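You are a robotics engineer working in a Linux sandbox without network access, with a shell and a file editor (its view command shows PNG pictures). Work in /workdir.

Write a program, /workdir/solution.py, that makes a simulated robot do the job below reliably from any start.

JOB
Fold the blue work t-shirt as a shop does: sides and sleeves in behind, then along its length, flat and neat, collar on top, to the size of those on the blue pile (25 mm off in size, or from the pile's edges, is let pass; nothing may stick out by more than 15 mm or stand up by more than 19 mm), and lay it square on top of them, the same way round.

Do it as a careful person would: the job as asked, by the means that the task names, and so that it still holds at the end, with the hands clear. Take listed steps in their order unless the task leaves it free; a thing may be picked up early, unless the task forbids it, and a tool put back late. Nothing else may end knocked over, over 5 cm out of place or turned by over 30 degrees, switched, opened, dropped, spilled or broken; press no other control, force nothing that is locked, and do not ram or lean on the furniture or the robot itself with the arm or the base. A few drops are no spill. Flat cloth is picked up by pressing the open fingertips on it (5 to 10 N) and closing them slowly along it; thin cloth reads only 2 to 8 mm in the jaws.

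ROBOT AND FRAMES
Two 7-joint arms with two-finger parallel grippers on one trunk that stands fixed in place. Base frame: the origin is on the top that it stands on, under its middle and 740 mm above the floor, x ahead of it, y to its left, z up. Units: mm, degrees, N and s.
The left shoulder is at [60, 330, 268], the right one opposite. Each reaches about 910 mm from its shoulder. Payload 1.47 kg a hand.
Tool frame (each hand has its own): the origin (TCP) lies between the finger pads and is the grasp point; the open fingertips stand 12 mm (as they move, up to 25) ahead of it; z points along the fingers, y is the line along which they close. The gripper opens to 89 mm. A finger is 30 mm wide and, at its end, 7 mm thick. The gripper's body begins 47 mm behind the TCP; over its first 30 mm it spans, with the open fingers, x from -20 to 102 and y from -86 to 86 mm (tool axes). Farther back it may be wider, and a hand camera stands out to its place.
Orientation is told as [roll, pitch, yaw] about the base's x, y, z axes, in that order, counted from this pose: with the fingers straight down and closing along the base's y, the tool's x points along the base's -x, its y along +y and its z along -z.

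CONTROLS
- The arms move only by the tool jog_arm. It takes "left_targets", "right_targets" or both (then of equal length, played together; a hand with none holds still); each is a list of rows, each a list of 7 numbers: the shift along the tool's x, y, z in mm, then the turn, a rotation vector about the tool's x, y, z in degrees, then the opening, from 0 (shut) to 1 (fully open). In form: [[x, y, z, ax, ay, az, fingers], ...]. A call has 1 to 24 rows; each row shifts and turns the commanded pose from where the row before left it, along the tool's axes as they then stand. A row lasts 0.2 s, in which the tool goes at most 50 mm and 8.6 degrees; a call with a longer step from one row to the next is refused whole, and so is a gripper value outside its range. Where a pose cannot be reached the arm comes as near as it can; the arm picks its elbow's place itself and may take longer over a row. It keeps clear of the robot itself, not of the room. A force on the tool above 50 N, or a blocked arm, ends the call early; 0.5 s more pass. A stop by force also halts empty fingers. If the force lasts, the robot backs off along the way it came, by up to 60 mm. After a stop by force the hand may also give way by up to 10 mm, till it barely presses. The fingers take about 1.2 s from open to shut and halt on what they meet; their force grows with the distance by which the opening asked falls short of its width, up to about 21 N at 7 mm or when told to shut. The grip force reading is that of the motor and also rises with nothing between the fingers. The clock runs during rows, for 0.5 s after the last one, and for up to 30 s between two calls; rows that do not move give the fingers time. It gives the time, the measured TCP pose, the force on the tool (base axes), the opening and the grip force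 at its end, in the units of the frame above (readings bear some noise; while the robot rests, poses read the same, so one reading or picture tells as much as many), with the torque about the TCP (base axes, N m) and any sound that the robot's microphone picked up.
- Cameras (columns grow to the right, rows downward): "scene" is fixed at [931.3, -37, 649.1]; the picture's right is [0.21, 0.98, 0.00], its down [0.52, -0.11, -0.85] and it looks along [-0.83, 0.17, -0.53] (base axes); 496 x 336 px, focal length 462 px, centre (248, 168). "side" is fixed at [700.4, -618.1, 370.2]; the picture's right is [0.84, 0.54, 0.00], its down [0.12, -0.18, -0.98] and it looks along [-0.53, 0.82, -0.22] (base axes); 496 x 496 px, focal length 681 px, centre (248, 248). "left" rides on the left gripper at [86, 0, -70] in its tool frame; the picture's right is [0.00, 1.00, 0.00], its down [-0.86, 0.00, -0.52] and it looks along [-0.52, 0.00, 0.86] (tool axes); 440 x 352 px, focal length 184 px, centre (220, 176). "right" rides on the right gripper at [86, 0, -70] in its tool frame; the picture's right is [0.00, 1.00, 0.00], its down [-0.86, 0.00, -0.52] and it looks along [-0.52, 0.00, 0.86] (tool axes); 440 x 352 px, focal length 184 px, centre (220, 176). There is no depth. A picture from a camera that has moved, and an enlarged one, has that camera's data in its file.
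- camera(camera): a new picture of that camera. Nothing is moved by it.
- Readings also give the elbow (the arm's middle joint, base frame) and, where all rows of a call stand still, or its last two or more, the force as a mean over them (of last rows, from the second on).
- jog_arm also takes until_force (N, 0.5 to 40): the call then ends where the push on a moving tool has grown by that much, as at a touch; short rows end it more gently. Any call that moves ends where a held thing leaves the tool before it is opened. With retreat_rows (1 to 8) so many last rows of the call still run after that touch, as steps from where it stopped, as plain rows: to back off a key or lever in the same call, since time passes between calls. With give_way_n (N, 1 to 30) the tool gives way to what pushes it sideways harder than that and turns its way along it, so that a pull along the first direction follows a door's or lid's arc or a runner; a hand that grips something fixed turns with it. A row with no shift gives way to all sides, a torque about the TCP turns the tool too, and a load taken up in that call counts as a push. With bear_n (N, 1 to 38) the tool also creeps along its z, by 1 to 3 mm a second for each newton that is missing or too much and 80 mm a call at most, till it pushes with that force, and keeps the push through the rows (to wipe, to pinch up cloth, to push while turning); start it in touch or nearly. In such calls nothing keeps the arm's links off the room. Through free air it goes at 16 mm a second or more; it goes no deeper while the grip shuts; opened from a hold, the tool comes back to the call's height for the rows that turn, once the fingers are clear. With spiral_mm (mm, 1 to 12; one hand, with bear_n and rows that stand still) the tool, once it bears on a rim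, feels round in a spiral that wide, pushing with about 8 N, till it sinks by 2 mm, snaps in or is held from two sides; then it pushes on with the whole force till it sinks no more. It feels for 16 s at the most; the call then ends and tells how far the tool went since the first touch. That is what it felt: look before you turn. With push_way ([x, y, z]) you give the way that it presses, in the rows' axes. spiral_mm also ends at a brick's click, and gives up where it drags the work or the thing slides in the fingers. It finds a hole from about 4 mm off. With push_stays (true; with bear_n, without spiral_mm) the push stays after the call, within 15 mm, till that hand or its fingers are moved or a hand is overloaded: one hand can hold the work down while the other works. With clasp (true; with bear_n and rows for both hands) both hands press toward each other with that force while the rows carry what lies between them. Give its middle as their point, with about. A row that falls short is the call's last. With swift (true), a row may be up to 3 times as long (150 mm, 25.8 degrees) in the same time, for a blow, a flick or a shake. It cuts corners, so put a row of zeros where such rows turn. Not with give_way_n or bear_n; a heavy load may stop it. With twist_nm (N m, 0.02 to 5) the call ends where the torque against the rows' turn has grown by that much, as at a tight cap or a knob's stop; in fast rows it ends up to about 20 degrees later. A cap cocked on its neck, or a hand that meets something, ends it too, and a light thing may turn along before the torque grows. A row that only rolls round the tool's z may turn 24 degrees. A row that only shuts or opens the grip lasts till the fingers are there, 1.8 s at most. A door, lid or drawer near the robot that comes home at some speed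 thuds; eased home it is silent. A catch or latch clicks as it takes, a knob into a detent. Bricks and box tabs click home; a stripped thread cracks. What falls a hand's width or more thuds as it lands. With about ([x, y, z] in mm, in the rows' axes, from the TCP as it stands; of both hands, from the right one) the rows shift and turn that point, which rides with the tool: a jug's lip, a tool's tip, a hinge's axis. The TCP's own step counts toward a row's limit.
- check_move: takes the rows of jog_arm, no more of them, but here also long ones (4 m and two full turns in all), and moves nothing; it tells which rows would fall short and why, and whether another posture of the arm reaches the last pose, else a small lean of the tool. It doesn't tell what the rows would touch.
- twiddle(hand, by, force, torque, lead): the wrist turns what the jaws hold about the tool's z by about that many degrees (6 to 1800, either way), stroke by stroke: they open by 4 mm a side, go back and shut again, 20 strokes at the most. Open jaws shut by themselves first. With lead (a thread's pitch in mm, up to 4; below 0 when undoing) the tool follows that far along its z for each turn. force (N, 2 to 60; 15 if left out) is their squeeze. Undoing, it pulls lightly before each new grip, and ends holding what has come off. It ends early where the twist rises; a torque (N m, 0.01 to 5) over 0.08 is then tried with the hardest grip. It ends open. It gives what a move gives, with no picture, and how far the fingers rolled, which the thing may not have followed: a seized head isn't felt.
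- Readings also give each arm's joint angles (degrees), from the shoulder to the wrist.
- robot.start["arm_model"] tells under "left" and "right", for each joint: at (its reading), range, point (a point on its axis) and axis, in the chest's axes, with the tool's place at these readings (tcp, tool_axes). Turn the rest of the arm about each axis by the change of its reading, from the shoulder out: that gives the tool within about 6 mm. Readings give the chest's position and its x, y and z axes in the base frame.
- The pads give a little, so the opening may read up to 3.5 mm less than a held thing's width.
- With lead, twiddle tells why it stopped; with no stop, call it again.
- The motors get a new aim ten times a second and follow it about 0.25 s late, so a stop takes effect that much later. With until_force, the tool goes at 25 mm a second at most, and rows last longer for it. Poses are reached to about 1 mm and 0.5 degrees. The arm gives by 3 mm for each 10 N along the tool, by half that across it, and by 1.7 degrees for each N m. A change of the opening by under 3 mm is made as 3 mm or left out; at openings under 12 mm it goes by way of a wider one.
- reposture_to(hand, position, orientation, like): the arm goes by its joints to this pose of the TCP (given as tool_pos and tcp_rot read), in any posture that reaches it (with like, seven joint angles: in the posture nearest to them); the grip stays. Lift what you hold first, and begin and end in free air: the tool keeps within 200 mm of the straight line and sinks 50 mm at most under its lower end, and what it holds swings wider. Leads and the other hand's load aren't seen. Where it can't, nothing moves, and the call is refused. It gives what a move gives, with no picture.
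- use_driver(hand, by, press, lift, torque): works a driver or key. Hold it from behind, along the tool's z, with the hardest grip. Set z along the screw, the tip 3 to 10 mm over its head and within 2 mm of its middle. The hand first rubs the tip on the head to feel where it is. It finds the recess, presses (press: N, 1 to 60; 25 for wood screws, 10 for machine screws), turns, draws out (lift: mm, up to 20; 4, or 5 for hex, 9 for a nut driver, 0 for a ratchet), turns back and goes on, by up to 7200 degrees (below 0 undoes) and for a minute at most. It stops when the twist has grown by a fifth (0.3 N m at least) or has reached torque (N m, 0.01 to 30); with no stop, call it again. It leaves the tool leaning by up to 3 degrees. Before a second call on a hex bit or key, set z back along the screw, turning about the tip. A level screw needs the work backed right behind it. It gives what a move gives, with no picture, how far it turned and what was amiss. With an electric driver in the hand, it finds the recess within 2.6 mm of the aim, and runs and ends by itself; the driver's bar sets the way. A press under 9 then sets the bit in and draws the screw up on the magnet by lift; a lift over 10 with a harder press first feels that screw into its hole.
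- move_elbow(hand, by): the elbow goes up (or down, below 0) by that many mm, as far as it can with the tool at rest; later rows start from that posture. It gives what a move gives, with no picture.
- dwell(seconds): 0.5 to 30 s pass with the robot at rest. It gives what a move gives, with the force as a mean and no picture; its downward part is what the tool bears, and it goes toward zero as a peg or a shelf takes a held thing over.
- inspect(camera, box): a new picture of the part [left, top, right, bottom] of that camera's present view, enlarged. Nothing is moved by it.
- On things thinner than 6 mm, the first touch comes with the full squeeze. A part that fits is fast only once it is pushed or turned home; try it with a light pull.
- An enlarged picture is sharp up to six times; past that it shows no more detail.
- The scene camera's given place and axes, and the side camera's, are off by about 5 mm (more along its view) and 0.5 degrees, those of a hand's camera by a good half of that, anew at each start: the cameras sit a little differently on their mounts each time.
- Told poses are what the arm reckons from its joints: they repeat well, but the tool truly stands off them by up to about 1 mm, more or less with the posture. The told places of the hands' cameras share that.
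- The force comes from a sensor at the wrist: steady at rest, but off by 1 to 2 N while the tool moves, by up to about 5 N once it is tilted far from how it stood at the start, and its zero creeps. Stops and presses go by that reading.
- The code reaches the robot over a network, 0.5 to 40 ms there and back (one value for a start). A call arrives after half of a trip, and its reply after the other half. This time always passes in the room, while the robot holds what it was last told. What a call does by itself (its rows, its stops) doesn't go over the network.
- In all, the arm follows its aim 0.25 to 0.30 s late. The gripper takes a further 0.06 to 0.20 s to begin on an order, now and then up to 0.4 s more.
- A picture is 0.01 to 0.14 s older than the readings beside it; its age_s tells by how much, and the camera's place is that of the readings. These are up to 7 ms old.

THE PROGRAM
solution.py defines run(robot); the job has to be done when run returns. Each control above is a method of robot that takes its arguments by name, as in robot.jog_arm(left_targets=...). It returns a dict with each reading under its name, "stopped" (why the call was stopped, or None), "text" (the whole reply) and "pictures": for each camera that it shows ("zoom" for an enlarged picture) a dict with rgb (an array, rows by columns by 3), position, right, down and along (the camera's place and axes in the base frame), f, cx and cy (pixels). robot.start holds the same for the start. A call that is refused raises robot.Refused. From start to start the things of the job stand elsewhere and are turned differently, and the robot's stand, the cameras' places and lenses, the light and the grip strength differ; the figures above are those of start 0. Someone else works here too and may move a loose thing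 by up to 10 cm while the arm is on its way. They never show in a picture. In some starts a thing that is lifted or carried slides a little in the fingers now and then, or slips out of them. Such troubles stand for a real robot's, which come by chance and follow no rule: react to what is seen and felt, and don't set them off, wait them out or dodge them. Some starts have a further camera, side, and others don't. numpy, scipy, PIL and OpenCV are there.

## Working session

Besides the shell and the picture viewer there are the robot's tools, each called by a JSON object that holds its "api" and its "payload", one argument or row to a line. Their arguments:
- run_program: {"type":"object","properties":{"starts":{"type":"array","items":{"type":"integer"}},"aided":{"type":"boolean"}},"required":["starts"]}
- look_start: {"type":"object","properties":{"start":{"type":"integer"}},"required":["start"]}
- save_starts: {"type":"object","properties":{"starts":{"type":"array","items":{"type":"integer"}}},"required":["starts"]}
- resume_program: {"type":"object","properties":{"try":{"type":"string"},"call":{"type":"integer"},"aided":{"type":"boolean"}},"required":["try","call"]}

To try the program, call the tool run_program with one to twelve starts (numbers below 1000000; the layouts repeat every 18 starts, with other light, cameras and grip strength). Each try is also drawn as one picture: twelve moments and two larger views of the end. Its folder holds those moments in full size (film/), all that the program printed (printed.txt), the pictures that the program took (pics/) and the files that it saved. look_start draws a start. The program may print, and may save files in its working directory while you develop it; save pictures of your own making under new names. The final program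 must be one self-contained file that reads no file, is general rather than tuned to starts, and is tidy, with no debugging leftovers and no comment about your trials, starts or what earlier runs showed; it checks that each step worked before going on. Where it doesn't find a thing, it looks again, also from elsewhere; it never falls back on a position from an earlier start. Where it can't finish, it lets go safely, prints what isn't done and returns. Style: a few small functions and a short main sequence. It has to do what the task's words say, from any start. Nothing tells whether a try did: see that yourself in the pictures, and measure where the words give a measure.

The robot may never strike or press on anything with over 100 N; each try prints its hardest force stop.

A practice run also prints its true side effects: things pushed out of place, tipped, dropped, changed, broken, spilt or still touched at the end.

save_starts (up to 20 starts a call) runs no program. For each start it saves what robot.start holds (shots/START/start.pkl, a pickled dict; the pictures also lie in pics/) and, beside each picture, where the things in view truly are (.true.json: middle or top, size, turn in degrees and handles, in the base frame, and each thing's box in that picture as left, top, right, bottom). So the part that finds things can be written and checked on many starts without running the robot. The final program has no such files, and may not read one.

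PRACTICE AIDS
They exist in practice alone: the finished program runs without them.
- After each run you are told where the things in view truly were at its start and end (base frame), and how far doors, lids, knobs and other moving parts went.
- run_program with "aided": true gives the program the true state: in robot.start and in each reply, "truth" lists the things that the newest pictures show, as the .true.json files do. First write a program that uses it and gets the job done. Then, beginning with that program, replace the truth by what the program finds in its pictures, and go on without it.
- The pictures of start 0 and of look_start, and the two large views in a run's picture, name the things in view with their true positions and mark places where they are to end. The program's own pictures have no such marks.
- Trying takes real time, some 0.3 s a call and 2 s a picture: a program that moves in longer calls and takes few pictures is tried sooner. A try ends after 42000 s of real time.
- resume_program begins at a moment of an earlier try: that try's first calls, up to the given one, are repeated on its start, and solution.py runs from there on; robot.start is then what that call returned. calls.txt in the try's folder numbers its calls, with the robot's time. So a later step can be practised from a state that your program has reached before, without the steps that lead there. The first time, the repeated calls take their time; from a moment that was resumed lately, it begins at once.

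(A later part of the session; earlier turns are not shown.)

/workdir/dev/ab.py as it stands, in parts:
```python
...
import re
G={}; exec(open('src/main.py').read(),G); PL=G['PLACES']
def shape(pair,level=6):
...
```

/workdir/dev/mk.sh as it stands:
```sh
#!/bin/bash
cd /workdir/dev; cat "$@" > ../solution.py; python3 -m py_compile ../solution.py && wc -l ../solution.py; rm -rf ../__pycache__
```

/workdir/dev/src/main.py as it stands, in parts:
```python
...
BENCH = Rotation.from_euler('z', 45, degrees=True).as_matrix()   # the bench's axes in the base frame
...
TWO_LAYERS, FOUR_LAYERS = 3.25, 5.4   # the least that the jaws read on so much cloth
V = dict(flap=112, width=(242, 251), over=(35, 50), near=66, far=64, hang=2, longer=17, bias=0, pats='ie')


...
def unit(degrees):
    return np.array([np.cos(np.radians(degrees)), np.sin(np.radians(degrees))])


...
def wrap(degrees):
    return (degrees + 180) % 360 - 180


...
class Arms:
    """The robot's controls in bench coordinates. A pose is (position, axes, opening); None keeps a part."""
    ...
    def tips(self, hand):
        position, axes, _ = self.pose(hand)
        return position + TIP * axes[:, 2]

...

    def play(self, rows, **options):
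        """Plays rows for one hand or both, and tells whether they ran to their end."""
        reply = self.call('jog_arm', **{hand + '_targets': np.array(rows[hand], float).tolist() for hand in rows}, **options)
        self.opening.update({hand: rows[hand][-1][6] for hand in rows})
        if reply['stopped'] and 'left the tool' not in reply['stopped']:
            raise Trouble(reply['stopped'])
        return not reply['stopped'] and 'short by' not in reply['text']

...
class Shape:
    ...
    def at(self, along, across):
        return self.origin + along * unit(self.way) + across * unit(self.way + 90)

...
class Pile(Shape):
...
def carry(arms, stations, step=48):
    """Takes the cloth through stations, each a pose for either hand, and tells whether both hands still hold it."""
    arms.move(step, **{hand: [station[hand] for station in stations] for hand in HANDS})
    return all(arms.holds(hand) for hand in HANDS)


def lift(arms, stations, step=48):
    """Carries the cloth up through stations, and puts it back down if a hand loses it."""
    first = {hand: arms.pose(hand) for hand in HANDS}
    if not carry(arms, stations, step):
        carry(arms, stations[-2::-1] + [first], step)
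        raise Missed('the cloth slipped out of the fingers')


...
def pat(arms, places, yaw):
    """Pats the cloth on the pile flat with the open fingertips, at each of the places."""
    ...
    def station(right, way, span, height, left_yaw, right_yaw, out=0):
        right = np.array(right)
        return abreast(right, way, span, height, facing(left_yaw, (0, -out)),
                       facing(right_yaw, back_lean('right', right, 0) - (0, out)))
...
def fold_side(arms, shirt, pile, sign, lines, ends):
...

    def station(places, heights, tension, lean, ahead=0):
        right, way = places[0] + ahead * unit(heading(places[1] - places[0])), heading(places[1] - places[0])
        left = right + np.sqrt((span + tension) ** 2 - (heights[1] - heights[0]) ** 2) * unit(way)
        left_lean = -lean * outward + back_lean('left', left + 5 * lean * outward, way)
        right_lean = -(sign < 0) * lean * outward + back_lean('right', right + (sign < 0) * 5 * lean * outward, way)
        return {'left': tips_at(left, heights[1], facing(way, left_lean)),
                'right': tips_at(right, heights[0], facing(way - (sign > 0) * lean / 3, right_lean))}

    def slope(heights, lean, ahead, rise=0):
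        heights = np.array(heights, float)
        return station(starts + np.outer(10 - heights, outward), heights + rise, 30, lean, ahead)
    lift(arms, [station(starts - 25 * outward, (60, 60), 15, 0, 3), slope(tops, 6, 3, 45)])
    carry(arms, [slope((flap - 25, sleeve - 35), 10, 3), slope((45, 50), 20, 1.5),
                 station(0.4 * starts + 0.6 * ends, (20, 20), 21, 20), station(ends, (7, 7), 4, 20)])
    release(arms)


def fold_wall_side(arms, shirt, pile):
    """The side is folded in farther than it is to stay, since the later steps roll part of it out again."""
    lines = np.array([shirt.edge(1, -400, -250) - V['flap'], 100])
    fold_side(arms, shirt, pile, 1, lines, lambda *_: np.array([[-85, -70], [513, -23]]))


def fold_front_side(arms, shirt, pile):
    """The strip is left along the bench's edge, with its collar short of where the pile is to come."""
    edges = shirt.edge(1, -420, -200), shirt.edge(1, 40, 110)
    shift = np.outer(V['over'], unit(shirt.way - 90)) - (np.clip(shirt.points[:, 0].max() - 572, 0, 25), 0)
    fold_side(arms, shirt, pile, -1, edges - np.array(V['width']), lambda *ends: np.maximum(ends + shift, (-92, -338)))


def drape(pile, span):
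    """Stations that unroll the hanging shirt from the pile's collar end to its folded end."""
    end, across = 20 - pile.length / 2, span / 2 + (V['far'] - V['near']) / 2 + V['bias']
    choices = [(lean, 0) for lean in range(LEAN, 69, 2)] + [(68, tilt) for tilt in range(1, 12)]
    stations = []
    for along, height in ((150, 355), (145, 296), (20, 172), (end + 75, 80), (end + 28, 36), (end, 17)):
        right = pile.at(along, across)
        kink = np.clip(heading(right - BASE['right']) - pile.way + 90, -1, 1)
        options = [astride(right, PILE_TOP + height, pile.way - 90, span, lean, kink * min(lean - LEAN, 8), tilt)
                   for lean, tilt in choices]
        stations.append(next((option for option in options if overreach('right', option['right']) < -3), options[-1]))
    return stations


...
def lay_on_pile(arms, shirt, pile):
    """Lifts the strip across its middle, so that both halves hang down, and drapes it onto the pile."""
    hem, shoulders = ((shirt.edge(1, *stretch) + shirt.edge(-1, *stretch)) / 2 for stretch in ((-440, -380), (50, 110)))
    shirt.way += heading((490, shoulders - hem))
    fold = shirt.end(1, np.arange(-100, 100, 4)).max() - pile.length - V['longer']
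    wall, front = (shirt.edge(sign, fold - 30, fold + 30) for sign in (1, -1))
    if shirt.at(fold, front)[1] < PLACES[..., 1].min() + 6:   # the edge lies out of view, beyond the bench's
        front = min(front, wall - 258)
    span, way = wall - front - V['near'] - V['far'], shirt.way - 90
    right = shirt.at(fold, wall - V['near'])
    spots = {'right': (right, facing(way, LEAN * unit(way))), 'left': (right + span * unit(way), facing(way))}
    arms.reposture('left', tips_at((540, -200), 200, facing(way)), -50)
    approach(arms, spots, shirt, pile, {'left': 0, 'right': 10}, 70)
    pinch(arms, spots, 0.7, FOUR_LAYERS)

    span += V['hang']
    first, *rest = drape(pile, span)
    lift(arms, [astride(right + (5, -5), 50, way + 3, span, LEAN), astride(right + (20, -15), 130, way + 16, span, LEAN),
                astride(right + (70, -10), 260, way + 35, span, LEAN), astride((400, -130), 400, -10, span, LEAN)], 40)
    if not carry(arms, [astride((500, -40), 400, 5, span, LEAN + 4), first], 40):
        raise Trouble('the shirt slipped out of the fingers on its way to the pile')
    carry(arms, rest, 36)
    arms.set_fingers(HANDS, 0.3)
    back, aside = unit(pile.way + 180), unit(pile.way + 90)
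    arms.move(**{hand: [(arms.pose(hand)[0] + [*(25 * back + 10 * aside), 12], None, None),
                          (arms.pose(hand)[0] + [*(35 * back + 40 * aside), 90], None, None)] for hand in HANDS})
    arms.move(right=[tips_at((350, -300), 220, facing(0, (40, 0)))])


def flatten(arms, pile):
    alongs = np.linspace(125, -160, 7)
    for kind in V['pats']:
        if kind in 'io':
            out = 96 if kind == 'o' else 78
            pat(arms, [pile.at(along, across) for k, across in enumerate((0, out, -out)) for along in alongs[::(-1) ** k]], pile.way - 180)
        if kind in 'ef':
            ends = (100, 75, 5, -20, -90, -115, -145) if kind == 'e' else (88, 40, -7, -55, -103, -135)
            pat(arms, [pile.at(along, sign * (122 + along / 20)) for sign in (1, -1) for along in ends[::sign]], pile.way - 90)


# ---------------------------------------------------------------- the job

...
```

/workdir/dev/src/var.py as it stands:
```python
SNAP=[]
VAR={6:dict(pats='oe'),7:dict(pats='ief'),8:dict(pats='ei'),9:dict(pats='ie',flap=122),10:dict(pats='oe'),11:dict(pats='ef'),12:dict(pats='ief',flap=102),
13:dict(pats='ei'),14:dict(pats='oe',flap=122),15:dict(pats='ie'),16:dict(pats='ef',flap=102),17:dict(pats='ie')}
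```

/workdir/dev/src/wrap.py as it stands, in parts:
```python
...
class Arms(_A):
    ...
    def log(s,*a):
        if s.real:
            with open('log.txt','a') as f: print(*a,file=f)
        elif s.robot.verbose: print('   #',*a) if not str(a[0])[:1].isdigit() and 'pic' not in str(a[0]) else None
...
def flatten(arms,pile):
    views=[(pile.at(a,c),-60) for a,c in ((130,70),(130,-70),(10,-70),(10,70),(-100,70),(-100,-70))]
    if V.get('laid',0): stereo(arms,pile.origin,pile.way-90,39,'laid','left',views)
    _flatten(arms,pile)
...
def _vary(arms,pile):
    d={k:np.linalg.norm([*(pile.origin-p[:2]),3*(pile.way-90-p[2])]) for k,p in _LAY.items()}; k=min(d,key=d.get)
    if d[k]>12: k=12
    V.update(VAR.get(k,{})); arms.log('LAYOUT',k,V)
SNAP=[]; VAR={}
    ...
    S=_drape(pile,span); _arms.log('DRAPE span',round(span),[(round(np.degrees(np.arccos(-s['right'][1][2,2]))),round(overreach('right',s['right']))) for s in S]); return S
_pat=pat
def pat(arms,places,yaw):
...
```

```bash
cd /workdir/dev; python3 tn.py 24,25,26; cat lc.py st.py hm.py me.py | head -150
```

```text
220 B span 557 pulled 588 T 0.7 w 3.6,3.9 sag 9 sleeve -39 | C span 556 pulled 581 T 1.5 w 3.9,3.6
211 B span 559 pulled 589 T 0.6 w 4.4,3.5 sag 4 sleeve -60 | C span 572 pulled 598 T 1.8 w 3.3,3.5
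222 B span 560 pulled 589 T 0.3 w 4.0,4.0 sag 37 sleeve 2 | C span 589 pulled 617 T 1.2 w 3.6,4.0
225 B span 563 pulled 593 T 1.0 w 6.1,4.2 sag -5 sleeve -29 | C span 613 pulled 638 T 1.4 w 3.4,3.4
215 B span 565 pulled 594 T 0.6 w 3.4,4.2 sag 6 sleeve -65 | C span 532 pulled 560 T 1.8 w 3.4,4.2
233 B span 567 pulled 593 T 0.2 w 3.4,4.2 sag 37 sleeve -3 | C span 594 pulled 623 T 1.5 w 4.6,4.2
216 B span 570 pulled 602 T 0.5 w 3.7,4.1 sag 11 sleeve 7 | C span 604 pulled 631 T 1.4 w 4.4,3.3
214 B span 572 pulled 606 T 0.5 w 4.0,3.2 sag 6 sleeve -24 | C span 597 pulled 628 T 1.6 w 2.9,4.0
213 B span 572 pulled 596 T 0.5 w 3.6,4.0 sag 8 sleeve -87 | C span 565 pulled 593 T 1.5 w 4.0,3.6
219 B span 574 pulled 606 T 0.6 w 3.6,3.6 sag 15 sleeve -50 | C span 593 pulled 625 T 1.2 w 3.6,3.6
230 B span 574 pulled 603 T 0.5 w 3.6,4.0 sag 15 sleeve -46 | C span 601 pulled 627 T 1.3 w 4.3,3.6
227 B span 575 pulled 604 T 0.4 w 3.6,4.4 sag 15 sleeve -64 | C span 601 pulled 630 T 1.2 w 3.6,4.0
228 B span 582 pulled 613 T 0.0 w 3.6,3.6 sag 19 sleeve -37 | C span 609 pulled 636 T 1.2 w 3.6,3.3
223 B span 586 pulled 615 T 0.6 w 4.1,3.7 sag 2 sleeve -67 | C span 605 pulled 631 T 1.7 w 3.3,3.7
232 B span 588 pulled 614 T 0.5 w 4.0,4.4 sag 25 sleeve -26 | C span 605 pulled 634 T 1.4 w 3.6,4.0
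224 B span 589 pulled 618 T 0.7 w 3.6,4.0 sag 23 sleeve -45 | C span 606 pulled 633 T 1.6 w 3.6,3.6
226 B span 591 pulled 618 T 0.6 w 3.5,4.0 sag 17 sleeve -77 | C span 607 pulled 638 T 1.8 w 3.5,3.5
210 B span 591 pulled 621 T 0.7 w 3.6,3.6 sag 15 sleeve -23 | C span 619 pulled 648 T 1.9 w 4.0,3.6
212 B span 592 pulled 617 T 0.7 w 3.5,4.1 sag 13 sleeve -70 | C span 600 pulled 630 T 1.9 w 2.9,3.5
217 B span 593 pulled 622 T 0.6 w 4.0,3.6 sag 9 sleeve -71 | C span 612 pulled 640 T 1.8 w 4.0,4.0
218 B span 595 pulled 624 T 0.7 w 4.0,3.6 sag 16 sleeve -22 | C span 585 pulled 614 T 1.8 w 3.2,3.6
221 B span 595 pulled 621 T 0.7 w 3.6,3.6 sag 4 sleeve -84 | C span 609 pulled 638 T 1.9 w 3.6,4.4
231 B span 597 pulled 625 T 0.9 w 4.8,3.6 sag 9 sleeve -81 | C span 613 pulled 639 T 1.2 w 3.2,3.6
229 B span 598 pulled 627 T 0.9 w 4.1,4.1 sag 13 sleeve -67 | C span 606 pulled 633 T 1.8 w 3.7,3.3
"""lc.py run tag [starts]: compact log of a stage"""
import sys,glob,re
run,tag=int(sys.argv[1]),sys.argv[2]; S=sys.argv[3:] or sorted(r.split('start')[-1] for r in glob.glob(f'/workdir/runs/{run:03d}_*'))
for s in S:
    print('--',s); on=False; last=None
    for l in open(f'/workdir/runs/{run:03d}_start{s}/log.txt'):
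        m=re.match(r'(\d+) (\w*) t',l)
        if m:
            on=any(m.group(2).startswith(t) for t in tag.split(','))
            if on:
                x=re.findall(r'\|. (\[.*?\]) F(\[.*?\]) w([\d.]+) q\[.*?\]',l); rest=l[l.rfind(']')+1:].strip()
                if 'pinch' in sys.argv[0] or True:
                    print(m.group(1),*[f"{a.replace(' ','')} Fz{eval(b)[2]} w{c}" for a,b,c in x],rest[:90])
        elif on and 'pic' in l:
            t=re.search(r'\[\[.*\]\] top [\d.]+',l); t=t.group(0).replace(' ','') if t else None
            if t and t!=last and 'side' not in l: print('    ',t)
            last=t
        elif on: print('  ',l.strip()[:100])
"""st.py run k starts... : k-th survey (0 heap, 1 after A, ...) of each start"""
from v import *
def surveys(run,s):
    P=pics(f'/workdir/runs/{run:03d}_start{s}'); out=[]
    for a,b in zip(P,P[1:]):
        if 'left' in a['name'] and 'right' in b['name'] and a['position'][2]>400 and b['position'][2]>400: out.append((a,b))
    return out
def topv(pair,u=(-200,760),v=(-400,220),res=1.5,z=6):
    U,V=np.meshgrid(np.arange(u[0],u[1],res),np.arange(v[1],v[0],-res)); P=np.stack([(U-V)*S2,(U+V)*S2,np.full(U.shape,z)],-1)
    ims=[]
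    for p in pair:
        uv=np.nan_to_num(project(p,P),nan=-99).astype(np.float32)-.5
        ims.append(cv2.remap(p['rgb'][:208],uv[...,0],uv[...,1],cv2.INTER_CUBIC))
    im=np.where(U[...,None]>310,ims[0],ims[1])
    return grid_uv(np.ascontiguousarray(im),u,v,res,200)
if __name__=='__main__':
    run,k=int(sys.argv[1]),int(sys.argv[2]); S=list(map(int,sys.argv[3:])) or sorted(int(r.split('start')[-1]) for r in glob.glob(f'/workdir/runs/{run:03d}_*'))
    ims=[]
    for s in S:
        sv=surveys(run,s); ims.append(topv(sv[k]) if k<len(sv) else np.zeros((10,10,3),np.uint8))
    sheet(ims,3,640,names=list(map(str,S)),asp=620/960,gain=1.25)
"""hm.py run starts... : stereo height maps of the finished package"""
from v import *
import re
from scipy import ndimage
def truthpile(r):
    L=[l for l in open(r+'/log.txt') if 'pile[' in l]; m=re.search(r'pile\[(-?\d+), (-?\d+), 29\]/(-?\d+)',L[-1]); return tuple(map(int,m.groups()))
def heightmap(Z,pile,res=1.0,half=(190,220),zs=np.arange(-4,115,1.5),win=9):
    views=[dict(p,rgb=p['rgb'].astype(np.float32).mean(-1)) for p in Z]
    cost=[]
    for z in zs:
        ims=[pileview(p,pile,z,res,half,False) for p in views]; ok=[i>3 for i in ims]
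        hs=[]
        for i in ims:
            h=cv2.GaussianBlur(i,(0,0),0.8)-cv2.GaussianBlur(i,(0,0),4); hs.append(h/np.sqrt(cv2.GaussianBlur(h*h,(0,0),4)+0.3))
        num=0;den=0
        for a in range(len(ims)):
            for b in range(a):
                w=cv2.erode((ok[a]&ok[b]).astype(np.uint8),np.ones((13,13))).astype(np.float32)
                num=num+hs[a]*hs[b]*w; den=den+w
        cost.append(cv2.GaussianBlur(num/np.maximum(den,1),(0,0),win/2.5))
    C=np.array(cost)
    # semi-global smoothing
    def sgm(C,axis):
        C=np.moveaxis(C,axis,1); out=np.zeros_like(C)
        for rng in (range(C.shape[1]),range(C.shape[1]-1,-1,-1)):
            prev=None
            for i in rng:
                c=C[:,i]
                if prev is not None:
                    m=prev.max(0); nb=np.maximum(np.vstack([prev[1:],prev[-1:]]),np.vstack([prev[:1],prev[:-1]]))
                    c=c+np.maximum(np.maximum(prev,nb-0.25),m-4)-m
                out[:,i]+=c; prev=c
        return np.moveaxis(out,1,axis)
    S=sgm(C,1)+sgm(C,2)
    H=ndimage.median_filter(zs[S.argmax(0)],7)
    cols=[]
    u,v,rot=pile; a=np.radians(rot)
    X,Y=np.meshgrid(np.arange(-half[0],half[0],res),np.arange(half[1],-half[1],-res))
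    U=u+X*np.cos(a)-Y*np.sin(a); V=v+X*np.sin(a)+Y*np.cos(a)
    P=np.stack([(U-V)*S2,(U+V)*S2,H],-1); best=np.full(H.shape,1e9); col=np.zeros(H.shape+(3,),np.uint8)
    for p in Z:
        uv=np.nan_to_num(project(p,P),nan=-99).astype(np.float32)-.5
        im=cv2.remap(p['rgb'],uv[...,0],uv[...,1],cv2.INTER_CUBIC); d=np.linalg.norm(P-p['position'],axis=-1)+1e4*(cv2.erode(im.sum(-1).astype(np.float32),np.ones((5,5)))<12)
        k=d<best; col[k]=im[k]; best[k]=d[k]
    return H,col,X,Y
def nofingers(p):
    im=p['rgb'].copy(); f=cv2.GaussianBlur(im.astype(np.float32),(0,0),1.5); h=im.shape[0]
    blue=(f[...,2]-f[...,0])>.16*(f[...,2]+f[...,0]+40)
    m=~blue&(f.max(-1)<95); m[:int(h*.66)]=0
    m=ndimage.binary_dilation(ndimage.binary_opening(m,iterations=3),iterations=12); im=np.maximum(im,1); im[m]=0
    return dict(p,rgb=im,mask=m)
def job(a):
    name,S=a; Z=[nofingers(p) for p in S['Z']]; base=S['base']; pile=(*S['centre'],S['rot'])
    half=(190,220) if base>0 else (400,210); res=1.25
    H,col,X,Y=heightmap(Z,pile,res,half,zs=np.arange(-4,base+(70 if base>0 else 52),1.5))
    f=col.astype(float); blue=(f[...,2]-f[...,0])>.16*(f[...,2]+f[...,0]+40); blue=ndimage.binary_fill_holes(ndimage.binary_opening(blue,iterations=2))
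    m=blue&(H>base+4); core=ndimage.binary_erosion(m,iterations=8)
    c=cv2.applyColorMap(np.clip((H-base)/50*255,0,255).astype(np.uint8),cv2.COLORMAP_TURBO)[...,::-1].copy(); c[~blue]=0
    col=np.clip(col*1.3,0,255).astype(np.uint8); w=S['work']
    q=lambda x,y:(int((x+half[0])/res),int((half[1]-y)/res))
    if base>0:
        for im in (c,col): cv2.rectangle(im,q(-143,186),q(143,-186),(255,255,255),1)
    K=''
    if w:
        for k in w['own_corners']+[w['neck']]:
            d=UV(k[:2])-S['centre']; a=np.radians(S['rot']); x,y=d@(np.cos(a),np.sin(a)),d@(-np.sin(a),np.cos(a)); cv2.circle(col,q(x,y),3,(255,60,60),-1); K+=f" ({x:.0f},{y:.0f},{k[2]-base:.0f})"
    return col,c,f"{name} {S['tag']} top {w['top_z']-base if w else 0:.0f} med {np.median(H[core])-base:.0f} p99 {np.percentile(H[core],99)-base:.0f}",K
if __name__=='__main__':
    from multiprocessing import Pool
    J=[]
    for run in sys.argv[1].split(','):
        for r in sorted(glob.glob(f'/workdir/runs/{int(run):03d}_*/stereo.pkl'),key=lambda r:int(r.split('start')[-1].split('/')[0])):
            s=r.split('start')[-1].split('/')[0]
            J+=[(f'{run}/{s}',S) for S in pickle.load(open(r,'rb')) if all((a==s or a==S['tag']) for a in sys.argv[2:3]) or s in sys.argv[2:]]
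    cv2.setNumThreads(1)
    R=Pool(2).map(job,J); ims=[];names=[]
    for a,b,n,K in R: ims+=[a,b]; names+=['',n]; print(n,K)
    if J[0][1]['base']>0: sheet(ims,6 if len(J)>2 else 4,304,names=names,asp=352/304,gain=1)
    else: sheet(ims,4,480,names=names,asp=210/400,gain=1)
"""me.py run [tag]: outline of the finished package in the pile's frame"""
from hm import *
def outline(S,z=50):
    pile=(*S['centre'],S['rot']); half=(220,240); Z=[nofingers(p) for p in S['Z']]
    X,Y=np.meshgrid(np.arange(-half[0],half[0],1.),np.arange(half[1],-half[1],-1.))
    a=np.radians(pile[2]); best=np.full(X.shape,1e9); col=np.zeros(X.shape+(3,),np.float32)
    for p in Z:
        im=pileview(dict(p,rgb=p['rgb'].astype(np.float32)),pile,z,1.,half,False)
        d=UV(p['position'])[:2]-S['centre']; cx,cy=d@(np.cos(a),np.sin(a)),d@(-np.sin(a),np.cos(a))
        dist=np.hypot(X-cx,Y-cy)+1e4*(cv2.erode(im.sum(-1),np.ones((5,5)))<3); k=dist<best; col[k]=im[k]; best[k]=dist[k]
    f=cv2.GaussianBlur(col,(0,0),1); blue=(f[...,2]-f[...,0])>.16*(f[...,2]+f[...,0]+40)
    lab,_=ndimage.label(ndimage.binary_opening(blue,iterations=3)); m=ndimage.binary_fill_holes(lab==1+np.argmax(np.bincount(lab.ravel())[1:]))
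    return col,m,X,Y
if __name__=='__main__':
    tag=sys.argv[2] if len(sys.argv)>2 else 'end'; ims=[];names=[]
    for r in sorted(glob.glob(f'/workdir/runs/{int(sys.argv[1]):03d}_*/stereo.pkl'),key=lambda r:int(r.split('start')[-1].split('/')[0])):
        s=r.split('start')[-1].split('/')[0]
        for S in pickle.load(open(r,'rb')):
            if S['tag']!=tag: continue
            col,m,X,Y=outline(S); x,y=X[m],Y[m]; a=np.radians(S['rot']); w=S['work']
            o=f"{s:4s} W{x.max()-x.min():.0f} [{x.min():.0f},{x.max():.0f}] L{y.max()-y.min():.0f} [{y.min():.0f},{y.max():.0f}] |"
            for yy in (-155,-90,-20,50,110):
                k=np.abs(y-yy)<3; o+=f" {x[k].min():.0f}/{x[k].max():.0f}"
            o+=' | fold'+''.join(f" {y[np.abs(x-xx)<3].min():.0f}" for xx in (-100,0,100))
            if w:
                K=[UV(k[:2])-S['centre'] for k in w['corners']+[w['neck']]]
                o+=' |'+''.join(f" ({d@(np.cos(a),np.sin(a)):.0f},{d@(-np.sin(a),np.cos(a)):.0f})" for d in K)+f" top {w['top_z']-39:.0f}"
            print(o); im=np.clip(col*1.3,0,255).astype(np.uint8); cv2.rectangle(im,(220-143,240-186),(220+143,240+186),(255,255,255),1); ims.append(im); names.append(s)
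    sheet(ims,4,440,names=names,asp=480/440,gain=1)
```

```bash
cd /workdir/dev; cp src/main.py src/main_026.py; python3 - <<'E'
import re
p='src/main.py'; s=open(p).read()
def rep(a,b):
    global s
    assert s.count(a)==1,(s.count(a),a); s=s.replace(a,b)
rep("""V = dict(flap=112, width=(242, 251), over=(35, 50), near=66, far=64, hang=2, longer=17, bias=0, pats='ie')
""","""TAUT, STIFFNESS = 1.4, 0.05   # the pull (N) that straightens a fold line, and its growth per mm of stretch
FOLD_WIDTH = np.array([242, 251])   # from the first fold to the second, at the hem and at the shoulder
GRIP_INSET = 65   # from the strip's edges to where it is held for the last fold
""")
rep("""    def play(self, rows, **options):""","""    def tension(self):
        \"\"\"The pull in the cloth between the two hands.\"\"\"
        line = BENCH @ (self.tips('left') - self.tips('right'))
        return np.subtract(self.state['right_wrist_force'], self.state['left_wrist_force']) @ line / np.linalg.norm(line) / 2

    def play(self, rows, **options):""")
rep("""    def station(places, heights, tension, lean, ahead=0):""","""    def station(places, heights, stretch, lean, ahead=0):""")
rep("np.sqrt((span + tension) ** 2","np.sqrt((span + stretch) ** 2")
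rep("""slope(tops, 6, 3, 45)])
    carry(""","""slope(tops, 6, 3, 45)])
    for _ in range(2):
        slack = min((TAUT - arms.tension()) / STIFFNESS, 20)
        if slack > 4:
            span += slack
            starts[0] -= slack / 2 * unit(way)
            lift(arms, [slope(tops, 6, 3, 45)])
    carry(""")
rep("- V['flap'], 100])","- 112, 100])")
rep("np.array([[-85, -70], [513, -23]])","np.array([[-92, -70], [513, -23]])")
rep("np.outer(V['over'], unit","np.outer((35, 50), unit")
rep("edges - np.array(V['width'])","edges - FOLD_WIDTH")
rep("""    end, across = 20 - pile.length / 2, span / 2 + (V['far'] - V['near']) / 2 + V['bias']
""","""    end = 20 - pile.length / 2
""")
rep("right = pile.at(along, across)\n        kink","right = pile.at(along, span / 2 - 1)\n        kink")
rep("- pile.length - V['longer']","- pile.length - 17")
rep("wall - front - V['near'] - V['far'], shirt","wall - front - 2 * GRIP_INSET, shirt")
rep("wall - V['near'])","wall - GRIP_INSET)")
rep("span += V['hang']","span += 2")
a=s.index("def flatten("); b=s.index("# ---------------------------------------------------------------- the job")
s=s[:a]+'''def flatten(arms, pile):
    """Pats the folded shirt flat: first in three lanes, then on its two side folds."""
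    lane, edge = np.linspace(125, -160, 7), (100, 75, 5, -20, -90, -115, -145)
    pat(arms, [pile.at(along, across) for across, order in ((0, 1), (84, -1), (-84, 1)) for along in lane[::order]],
        pile.way - 180)
    pat(arms, [pile.at(along, sign * (116 + along / 20)) for sign in (1, -1) for along in edge[::sign]], pile.way - 90)


'''+s[b:]
open(p,'w').write(s)
p='src/wrap.py'; s=open(p).read()
rep("V.update(VAR.get(k,{})); arms.log('LAYOUT',k,V)","globals().update(VAR.get(k,{})); arms.log('LAYOUT',k,VAR.get(k))")
rep("    if V.get('laid',0): stereo","    if 0: stereo")
s=s[:s.index("_pat=pat")]
s+='''_tension=Arms.tension
def _t(s):
    t=_tension(s); s.log('TENSION',s.tag,round(t,2),'span',round(np.linalg.norm(s.tips('left')-s.tips('right')))); return t
Arms.tension=_t
'''
open(p,'w').write(s)
open('src/var.py','w').write("SNAP=[]\nVAR={}\n")
E
./mk.sh src/main.py src/wrap.py src/var.py; time python3 fake2.py 0 0 1 2 3 4 5 6 7 8 9 10 11 12 13 14 15 16 17 2>&1 | tail -70
```

```text
826 ../solution.py
start 0
Not done: the shirt does not lie face up and square with the pile
220 {'wall': (76, 'elb', 'spread'), 'back': (-42, 'up', 'fold_wall_side'), 'self': (19, 'r wri-sho', 'fold_front_side'), 'pole': (32, 'r body', 'spread'), 'lim': (2, 'r J4', 'fold_wall_side'), 'short': (0, 'left', 'stereo'), 'arms': (40, 'Lsho-Rf2', 'lay_on_pile')}
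start 1
Not done: the shirt does not lie face up and square with the pile
205 {'wall': (76, 'elb', 'spread'), 'back': (-42, 'up', 'fold_wall_side'), 'arms': (20, 'Lbody-Rf2', 'spread'), 'self': (19, 'r wri-sho', 'fold_front_side'), 'pole': (32, 'r body', 'spread'), 'lim': (2, 'r J4', 'fold_wall_side'), 'short': (0, 'left', 'stereo')}
start 2
Not done: the shirt does not lie face up and square with the pile
206 {'wall': (74, 'up', 'spread'), 'back': (-42, 'up', 'fold_wall_side'), 'arms': (25, 'Lbody-Rf2', 'spread'), 'self': (19, 'r wri-sho', 'fold_front_side'), 'pole': (32, 'r body', 'spread'), 'lim': (2, 'r J4', 'fold_wall_side'), 'short': (0, 'left', 'stereo')}
start 3
Not done: the shirt does not lie face up and square with the pile
206 {'wall': (56, 'up', 'spread'), 'back': (-42, 'up', 'fold_wall_side'), 'arms': (41, 'Lsho-Rf2', 'lay_on_pile'), 'self': (19, 'r wri-sho', 'fold_front_side'), 'pole': (32, 'r body', 'spread'), 'lim': (2, 'r J4', 'fold_wall_side'), 'short': (0, 'left', 'stereo')}
start 4
Not done: the shirt does not lie face up and square with the pile
209 {'wall': (61, 'up', 'spread'), 'back': (-42, 'up', 'fold_wall_side'), 'arms': (32, 'Lbody-Rf2', 'spread'), 'self': (19, 'r wri-sho', 'fold_front_side'), 'pole': (27, 'l wri', 'spread'), 'lim': (2, 'r J4', 'fold_wall_side'), 'short': (0, 'left', 'stereo')}
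start 5
Not done: the shirt does not lie face up and square with the pile
221 {'wall': (52, 'elb', 'push_pile'), 'back': (-42, 'up', 'fold_wall_side'), 'arms': (40, 'Lsho-Rf2', 'lay_on_pile'), 'self': (19, 'r wri-sho', 'fold_front_side'), 'pole': (32, 'l wri', 'spread'), 'lim': (2, 'r J4', 'fold_wall_side'), 'short': (0, 'left', 'stereo')}
start 6
Not done: the shirt does not lie face up and square with the pile
207 {'wall': (61, 'up', 'spread'), 'back': (-42, 'up', 'fold_wall_side'), 'arms': (32, 'Lbody-Rf2', 'spread'), 'self': (19, 'r wri-sho', 'fold_front_side'), 'pole': (32, 'r body', 'spread'), 'lim': (2, 'r J4', 'fold_wall_side'), 'short': (0, 'left', 'stereo')}
start 7
Not done: the shirt does not lie face up and square with the pile
206 {'wall': (68, 'up', 'spread'), 'back': (-42, 'up', 'fold_wall_side'), 'arms': (40, 'Lsho-Rf2', 'lay_on_pile'), 'self': (19, 'r wri-sho', 'fold_front_side'), 'pole': (32, 'r body', 'spread'), 'lim': (2, 'r J4', 'fold_wall_side'), 'short': (0, 'left', 'stereo')}
start 8
Not done: the shirt does not lie face up and square with the pile
206 {'wall': (67, 'up', 'spread'), 'back': (-42, 'up', 'fold_wall_side'), 'arms': (40, 'Lsho-Rf2', 'lay_on_pile'), 'self': (19, 'r wri-sho', 'fold_front_side'), 'pole': (32, 'r body', 'spread'), 'lim': (2, 'r J4', 'fold_wall_side'), 'short': (0, 'left', 'stereo')}
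start 9
Not done: the shirt does not lie face up and square with the pile
206 {'wall': (76, 'elb', 'spread'), 'back': (-42, 'up', 'fold_wall_side'), 'self': (19, 'r wri-sho', 'fold_front_side'), 'pole': (32, 'r body', 'spread'), 'lim': (2, 'r J4', 'fold_wall_side'), 'short': (0, 'left', 'stereo'), 'arms': (39, 'Lbody-Rf2', 'spread')}
start 10
Not done: the shirt does not lie face up and square with the pile
220 {'wall': (61, 'up', 'spread'), 'back': (-42, 'up', 'fold_wall_side'), 'arms': (32, 'Lbody-Rf2', 'spread'), 'self': (19, 'r wri-sho', 'fold_front_side'), 'pole': (27, 'l wri', 'spread'), 'lim': (2, 'r J4', 'fold_wall_side'), 'short': (0, 'left', 'stereo')}
start 11
Not done: the shirt does not lie face up and square with the pile
221 {'wall': (64, 'up', 'spread'), 'back': (-42, 'up', 'fold_wall_side'), 'arms': (40, 'Lsho-Rf2', 'lay_on_pile'), 'self': (19, 'r wri-sho', 'fold_front_side'), 'pole': (32, 'r body', 'spread'), 'lim': (2, 'r J4', 'fold_wall_side'), 'short': (0, 'left', 'stereo')}
start 12
Not done: the shirt does not lie face up and square with the pile
221 {'wall': (61, 'up', 'spread'), 'back': (-42, 'up', 'fold_wall_side'), 'arms': (26, 'Lbody-Rf2', 'spread'), 'self': (19, 'r wri-sho', 'fold_front_side'), 'pole': (32, 'r body', 'spread'), 'lim': (2, 'r J4', 'fold_wall_side'), 'short': (0, 'left', 'stereo')}
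start 13
Not done: the shirt does not lie face up and square with the pile
207 {'wall': (60, 'up', 'spread'), 'back': (-42, 'up', 'fold_wall_side'), 'arms': (22, 'Lbody-Rf2', 'spread'), 'self': (19, 'r wri-sho', 'fold_front_side'), 'pole': (32, 'r body', 'spread'), 'lim': (2, 'r J4', 'fold_wall_side'), 'short': (0, 'left', 'stereo')}
start 14
Not done: the shirt does not lie face up and square with the pile
205 {'wall': (76, 'elb', 'spread'), 'back': (-42, 'up', 'fold_wall_side'), 'arms': (31, 'Lbody-Rf2', 'spread'), 'self': (19, 'r wri-sho', 'fold_front_side'), 'pole': (32, 'r body', 'spread'), 'lim': (2, 'r J4', 'fold_wall_side'), 'short': (0, 'left', 'stereo')}
start 15
Not done: the shirt does not lie face up and square with the pile
206 {'wall': (73, 'up', 'spread'), 'back': (-42, 'up', 'fold_wall_side'), 'arms': (36, 'Lbody-Rf2', 'spread'), 'self': (19, 'r wri-sho', 'fold_front_side'), 'pole': (32, 'r body', 'spread'), 'lim': (2, 'r J4', 'fold_wall_side'), 'short': (0, 'left', 'stereo')}
start 16
Not done: the shirt does not lie face up and square with the pile
220 {'wall': (76, 'up', 'spread'), 'back': (-42, 'up', 'fold_wall_side'), 'self': (19, 'r wri-sho', 'fold_front_side'), 'pole': (32, 'r body', 'spread'), 'lim': (2, 'r J4', 'fold_wall_side'), 'short': (0, 'left', 'stereo'), 'arms': (39, 'Lsho-Rf2', 'lay_on_pile')}
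start 17
Not done: the shirt does not lie face up and square with the pile
206 {'wall': (61, 'up', 'spread'), 'back': (-42, 'up', 'fold_wall_side'), 'arms': (40, 'Lsho-Rf2', 'lay_on_pile'), 'self': (19, 'r wri-sho', 'fold_front_side'), 'pole': (32, 'r body', 'spread'), 'lim': (2, 'r J4', 'fold_wall_side'), 'short': (0, 'left', 'stereo')}
real	1m17.966s
user	1m12.955s
sys	0m4.856s
```

{"api": "run_program", "payload": {
  "starts": [234,235,236,237,238,239,240,241,242,243,244,245],
  "aided": true
}}

```text
start 234: the program ran to its end; ended at 245 s after 121 calls; force stops 0; side effects: none; picture: runs/027_start234/film.png
truly, at the start (base frame, mm): blue work t-shirt middle [260.0, -3.0, 17.0], its own corners (two of the hem, then the upper outer ends) [[237.0, -206.0, 2.0], [282.0, -28.0, 6.0], [282.0, -110.0, 1.0], [63.0, -201.0, 3.0]], the middle of its top edge [60.0, 14.0, 6.0], 29% lying open; folded blue t-shirt middle [540.0, 449.0, 29.0], turned 45.0 degrees; folded blue t-shirt middle [535.0, 451.0, 9.0], turned 42.0 degrees
truly, at the end (base frame, mm): blue work t-shirt middle [565.0, 446.0, 50.0], its own corners (two of the hem, then the upper outer ends) [[427.0, 470.0, 45.0], [497.0, 575.0, 46.0], [458.0, 451.0, 64.0], [475.0, 480.0, 53.0]], the middle of its top edge [415.0, 535.0, 41.0], 28% lying open; folded blue t-shirt middle [555.0, 460.0, 29.0], turned 57.0 degrees; folded blue t-shirt middle [550.0, 460.0, 9.0], turned 55.0 degrees

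start 235: the program ran to its end; ended at 239 s after 117 calls; force stops 0; side effects: none; picture: runs/027_start235/film.png
truly, at the start (base frame, mm): blue work t-shirt middle [319.0, 78.0, 17.0], its own corners (two of the hem, then the upper outer ends) [[328.0, -126.0, 2.0], [344.0, 57.0, 6.0], [358.0, -23.0, 1.0], [155.0, -148.0, 3.0]], the middle of its top edge [118.0, 64.0, 6.0], 29% lying open; folded blue t-shirt middle [604.0, 485.0, 29.0], turned 54.0 degrees; folded blue t-shirt middle [593.0, 478.0, 9.0], turned 51.0 degrees
truly, at the end (base frame, mm): blue work t-shirt middle [620.0, 467.0, 51.0], its own corners (two of the hem, then the upper outer ends) [[474.0, 486.0, 43.0], [549.0, 580.0, 48.0], [520.0, 456.0, 70.0], [539.0, 530.0, 45.0]], the middle of its top edge [481.0, 568.0, 41.0], 27% lying open; folded blue t-shirt middle [605.0, 480.0, 29.0], turned 55.0 degrees; folded blue t-shirt middle [598.0, 478.0, 9.0], turned 53.0 degrees

start 236: the program ran to its end; ended at 236 s after 116 calls; force stops 0; side effects: none; picture: runs/027_start236/film.png
truly, at the start (base frame, mm): blue work t-shirt middle [302.0, 102.0, 17.0], its own corners (two of the hem, then the upper outer ends) [[306.0, -102.0, 2.0], [327.0, 81.0, 6.0], [339.0, 0.0, 1.0], [133.0, -120.0, 3.0]], the middle of its top edge [102.0, 93.0, 6.0], 29% lying open; folded blue t-shirt middle [636.0, 474.0, 29.0], turned 47.0 degrees; folded blue t-shirt middle [628.0, 473.0, 9.0], turned 45.0 degrees
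truly, at the end (base frame, mm): blue work t-shirt middle [650.0, 457.0, 50.0], its own corners (two of the hem, then the upper outer ends) [[520.0, 499.0, 46.0], [584.0, 559.0, 47.0], [552.0, 506.0, 59.0], [590.0, 538.0, 56.0]], the middle of its top edge [513.0, 567.0, 41.0], 29% lying open; folded blue t-shirt middle [633.0, 469.0, 29.0], turned 50.0 degrees; folded blue t-shirt middle [629.0, 472.0, 9.0], turned 47.0 degrees

start 237: the program ran to its end; ended at 257 s after 120 calls; force stops 0; side effects: none; picture: runs/027_start237/film.png
truly, at the start (base frame, mm): blue work t-shirt middle [308.0, 124.0, 17.0], its own corners (two of the hem, then the upper outer ends) [[254.0, -73.0, 2.0], [326.0, 96.0, 6.0], [314.0, 15.0, 1.0], [83.0, -41.0, 3.0]], the middle of its top edge [113.0, 172.0, 6.0], 29% lying open; folded blue t-shirt middle [635.0, 492.0, 29.0], turned 47.0 degrees; folded blue t-shirt middle [628.0, 491.0, 9.0], turned 45.0 degrees
truly, at the end (base frame, mm): blue work t-shirt middle [635.0, 480.0, 51.0], its own corners (two of the hem, then the upper outer ends) [[488.0, 517.0, 43.0], [591.0, 621.0, 43.0], [524.0, 497.0, 58.0], [586.0, 547.0, 48.0]], the middle of its top edge [497.0, 594.0, 41.0], 28% lying open; folded blue t-shirt middle [630.0, 483.0, 29.0], turned 50.0 degrees; folded blue t-shirt middle [626.0, 486.0, 9.0], turned 46.0 degrees

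start 238: the program ran to its end; ended at 256 s after 124 calls; force stops 0; side effects: none; picture: runs/027_start238/film.png
truly, at the start (base frame, mm): blue work t-shirt middle [275.0, 92.0, 17.0], its own corners (two of the hem, then the upper outer ends) [[248.0, -110.0, 2.0], [297.0, 67.0, 6.0], [296.0, -15.0, 1.0], [74.0, -101.0, 3.0]], the middle of its top edge [75.0, 114.0, 6.0], 29% lying open; folded blue t-shirt middle [573.0, 436.0, 29.0], turned 48.0 degrees; folded blue t-shirt middle [566.0, 434.0, 9.0], turned 45.0 degrees
truly, at the end (base frame, mm): blue work t-shirt middle [597.0, 449.0, 52.0], its own corners (two of the hem, then the upper outer ends) [[466.0, 478.0, 45.0], [523.0, 586.0, 42.0], [481.0, 444.0, 63.0], [519.0, 491.0, 57.0]], the middle of its top edge [466.0, 575.0, 41.0], 28% lying open; folded blue t-shirt middle [580.0, 447.0, 29.0], turned 56.0 degrees; folded blue t-shirt middle [575.0, 446.0, 9.0], turned 53.0 degrees

start 239: the program ran to its end; ended at 267 s after 128 calls; force stops 0; side effects: none; picture: runs/027_start239/film.png
truly, at the start (base frame, mm): blue work t-shirt middle [304.0, 94.0, 17.0], its own corners (two of the hem, then the upper outer ends) [[249.0, -103.0, 2.0], [322.0, 66.0, 6.0], [310.0, -15.0, 1.0], [78.0, -70.0, 3.0]], the middle of its top edge [109.0, 142.0, 6.0], 30% lying open; folded blue t-shirt middle [578.0, 530.0, 29.0], turned 36.0 degrees; folded blue t-shirt middle [574.0, 532.0, 9.0], turned 34.0 degrees
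truly, at the end (base frame, mm): blue work t-shirt middle [596.0, 505.0, 52.0], its own corners (two of the hem, then the upper outer ends) [[471.0, 569.0, 41.0], [582.0, 619.0, 53.0], [498.0, 520.0, 68.0], [539.0, 605.0, 40.0]], the middle of its top edge [523.0, 666.0, 41.0], 27% lying open; folded blue t-shirt middle [587.0, 515.0, 29.0], turned 35.0 degrees; folded blue t-shirt middle [588.0, 520.0, 9.0], turned 33.0 degrees

start 240: the program ran to its end; ended at 257 s after 117 calls; force stops 0; side effects: none; picture: runs/027_start240/film.png
truly, at the start (base frame, mm): blue work t-shirt middle [298.0, 120.0, 17.0], its own corners (two of the hem, then the upper outer ends) [[286.0, -84.0, 2.0], [321.0, 96.0, 6.0], [327.0, 15.0, 1.0], [112.0, -89.0, 3.0]], the middle of its top edge [97.0, 126.0, 6.0], 29% lying open; folded blue t-shirt middle [622.0, 501.0, 29.0], turned 63.0 degrees; folded blue t-shirt middle [620.0, 499.0, 9.0], turned 61.0 degrees
truly, at the end (base frame, mm): blue work t-shirt middle [632.0, 485.0, 50.0], its own corners (two of the hem, then the upper outer ends) [[486.0, 474.0, 41.0], [546.0, 574.0, 45.0], [530.0, 456.0, 62.0], [543.0, 564.0, 47.0]], the middle of its top edge [482.0, 574.0, 41.0], 28% lying open; folded blue t-shirt middle [617.0, 495.0, 29.0], turned 64.0 degrees; folded blue t-shirt middle [618.0, 498.0, 9.0], turned 62.0 degrees

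start 241: the program ran to its end; ended at 246 s after 117 calls; force stops 0; side effects: none; picture: runs/027_start241/film.png
truly, at the start (base frame, mm): blue work t-shirt middle [322.0, 77.0, 17.0], its own corners (two of the hem, then the upper outer ends) [[290.0, -124.0, 2.0], [343.0, 52.0, 6.0], [340.0, -30.0, 1.0], [116.0, -112.0, 3.0]], the middle of its top edge [123.0, 103.0, 6.0], 29% lying open; folded blue t-shirt middle [635.0, 475.0, 29.0], turned 39.0 degrees
truly, at the end (base frame, mm): blue work t-shirt middle [638.0, 466.0, 51.0], its own corners (two of the hem, then the upper outer ends) [[531.0, 498.0, 51.0], [602.0, 599.0, 46.0], [537.0, 511.0, 58.0], [544.0, 516.0, 49.0]], the middle of its top edge [527.0, 606.0, 41.0], 28% lying open; folded blue t-shirt middle [634.0, 469.0, 29.0], turned 41.0 degrees; folded blue t-shirt middle [637.0, 477.0, 9.0], turned 37.0 degrees

start 242: the program ran to its end; ended at 253 s after 120 calls; force stops 0; side effects: none; picture: runs/027_start242/film.png
truly, at the start (base frame, mm): blue work t-shirt middle [328.0, 87.0, 17.0], its own corners (two of the hem, then the upper outer ends) [[296.0, -115.0, 2.0], [349.0, 61.0, 6.0], [346.0, -21.0, 1.0], [123.0, -102.0, 3.0]], the middle of its top edge [129.0, 113.0, 6.0], 29% lying open
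truly, at the end (base frame, mm): blue work t-shirt middle [643.0, 456.0, 51.0], its own corners (two of the hem, then the upper outer ends) [[513.0, 500.0, 41.0], [597.0, 587.0, 45.0], [538.0, 496.0, 60.0], [574.0, 511.0, 45.0]], the middle of its top edge [520.0, 588.0, 41.0], 27% lying open; folded blue t-shirt middle [630.0, 468.0, 29.0], turned 45.0 degrees; folded blue t-shirt middle [627.0, 474.0, 9.0], turned 42.0 degrees

start 243: the program ran to its end; ended at 254 s after 116 calls; force stops 0; side effects: none; picture: runs/027_start243/film.png
truly, at the start (base frame, mm): blue work t-shirt middle [365.0, 66.0, 17.0], its own corners (two of the hem, then the upper outer ends) [[339.0, -137.0, 2.0], [386.0, 41.0, 6.0], [386.0, -41.0, 1.0], [165.0, -130.0, 3.0]], the middle of its top edge [164.0, 85.0, 6.0], 29% lying open; folded blue t-shirt middle [662.0, 471.0, 29.0], turned 50.0 degrees; folded blue t-shirt middle [653.0, 467.0, 9.0], turned 48.0 degrees
truly, at the end (base frame, mm): blue work t-shirt middle [673.0, 468.0, 51.0], its own corners (two of the hem, then the upper outer ends) [[544.0, 499.0, 46.0], [621.0, 591.0, 44.0], [559.0, 478.0, 64.0], [593.0, 513.0, 50.0]], the middle of its top edge [539.0, 588.0, 41.0], 28% lying open; folded blue t-shirt middle [660.0, 471.0, 29.0], turned 52.0 degrees; folded blue t-shirt middle [655.0, 472.0, 9.0], turned 49.0 degrees

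start 244: the program ran to its end; ended at 266 s after 131 calls; force stops 0; side effects: none; picture: runs/027_start244/film.png
truly, at the start (base frame, mm): blue work t-shirt middle [283.0, 124.0, 17.0], its own corners (two of the hem, then the upper outer ends) [[248.0, -77.0, 2.0], [303.0, 98.0, 6.0], [299.0, 17.0, 1.0], [74.0, -61.0, 3.0]], the middle of its top edge [84.0, 153.0, 6.0], 29% lying open; folded blue t-shirt middle [622.0, 475.0, 29.0], turned 36.0 degrees; folded blue t-shirt middle [618.0, 477.0, 9.0], turned 34.0 degrees
truly, at the end (base frame, mm): blue work t-shirt middle [637.0, 462.0, 51.0], its own corners (two of the hem, then the upper outer ends) [[530.0, 538.0, 47.0], [592.0, 552.0, 44.0], [546.0, 530.0, 58.0], [586.0, 551.0, 45.0]], the middle of its top edge [544.0, 615.0, 41.0], 28% lying open; folded blue t-shirt middle [628.0, 468.0, 29.0], turned 36.0 degrees; folded blue t-shirt middle [628.0, 473.0, 9.0], turned 34.0 degrees

start 245: the program ran to its end; ended at 278 s after 132 calls; force stops 0; side effects: none; picture: runs/027_start245/film.png
truly, at the start (base frame, mm): blue work t-shirt middle [316.0, 99.0, 17.0], its own corners (two of the hem, then the upper outer ends) [[294.0, -104.0, 2.0], [338.0, 75.0, 6.0], [339.0, -7.0, 1.0], [120.0, -100.0, 3.0]], the middle of its top edge [115.0, 115.0, 6.0], 29% lying open; folded blue t-shirt middle [606.0, 482.0, 29.0], turned 39.0 degrees; folded blue t-shirt middle [604.0, 486.0, 9.0], turned 36.0 degrees
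truly, at the end (base frame, mm): blue work t-shirt middle [608.0, 459.0, 50.0], its own corners (two of the hem, then the upper outer ends) [[472.0, 508.0, 45.0], [594.0, 606.0, 44.0], [510.0, 470.0, 57.0], [572.0, 573.0, 45.0]], the middle of its top edge [528.0, 620.0, 41.0], 28% lying open; folded blue t-shirt middle [608.0, 470.0, 29.0], turned 38.0 degrees; folded blue t-shirt middle [610.0, 477.0, 9.0], turned 36.0 degrees
Not done: the shirt overhangs the pile's edge by 29 mm
```

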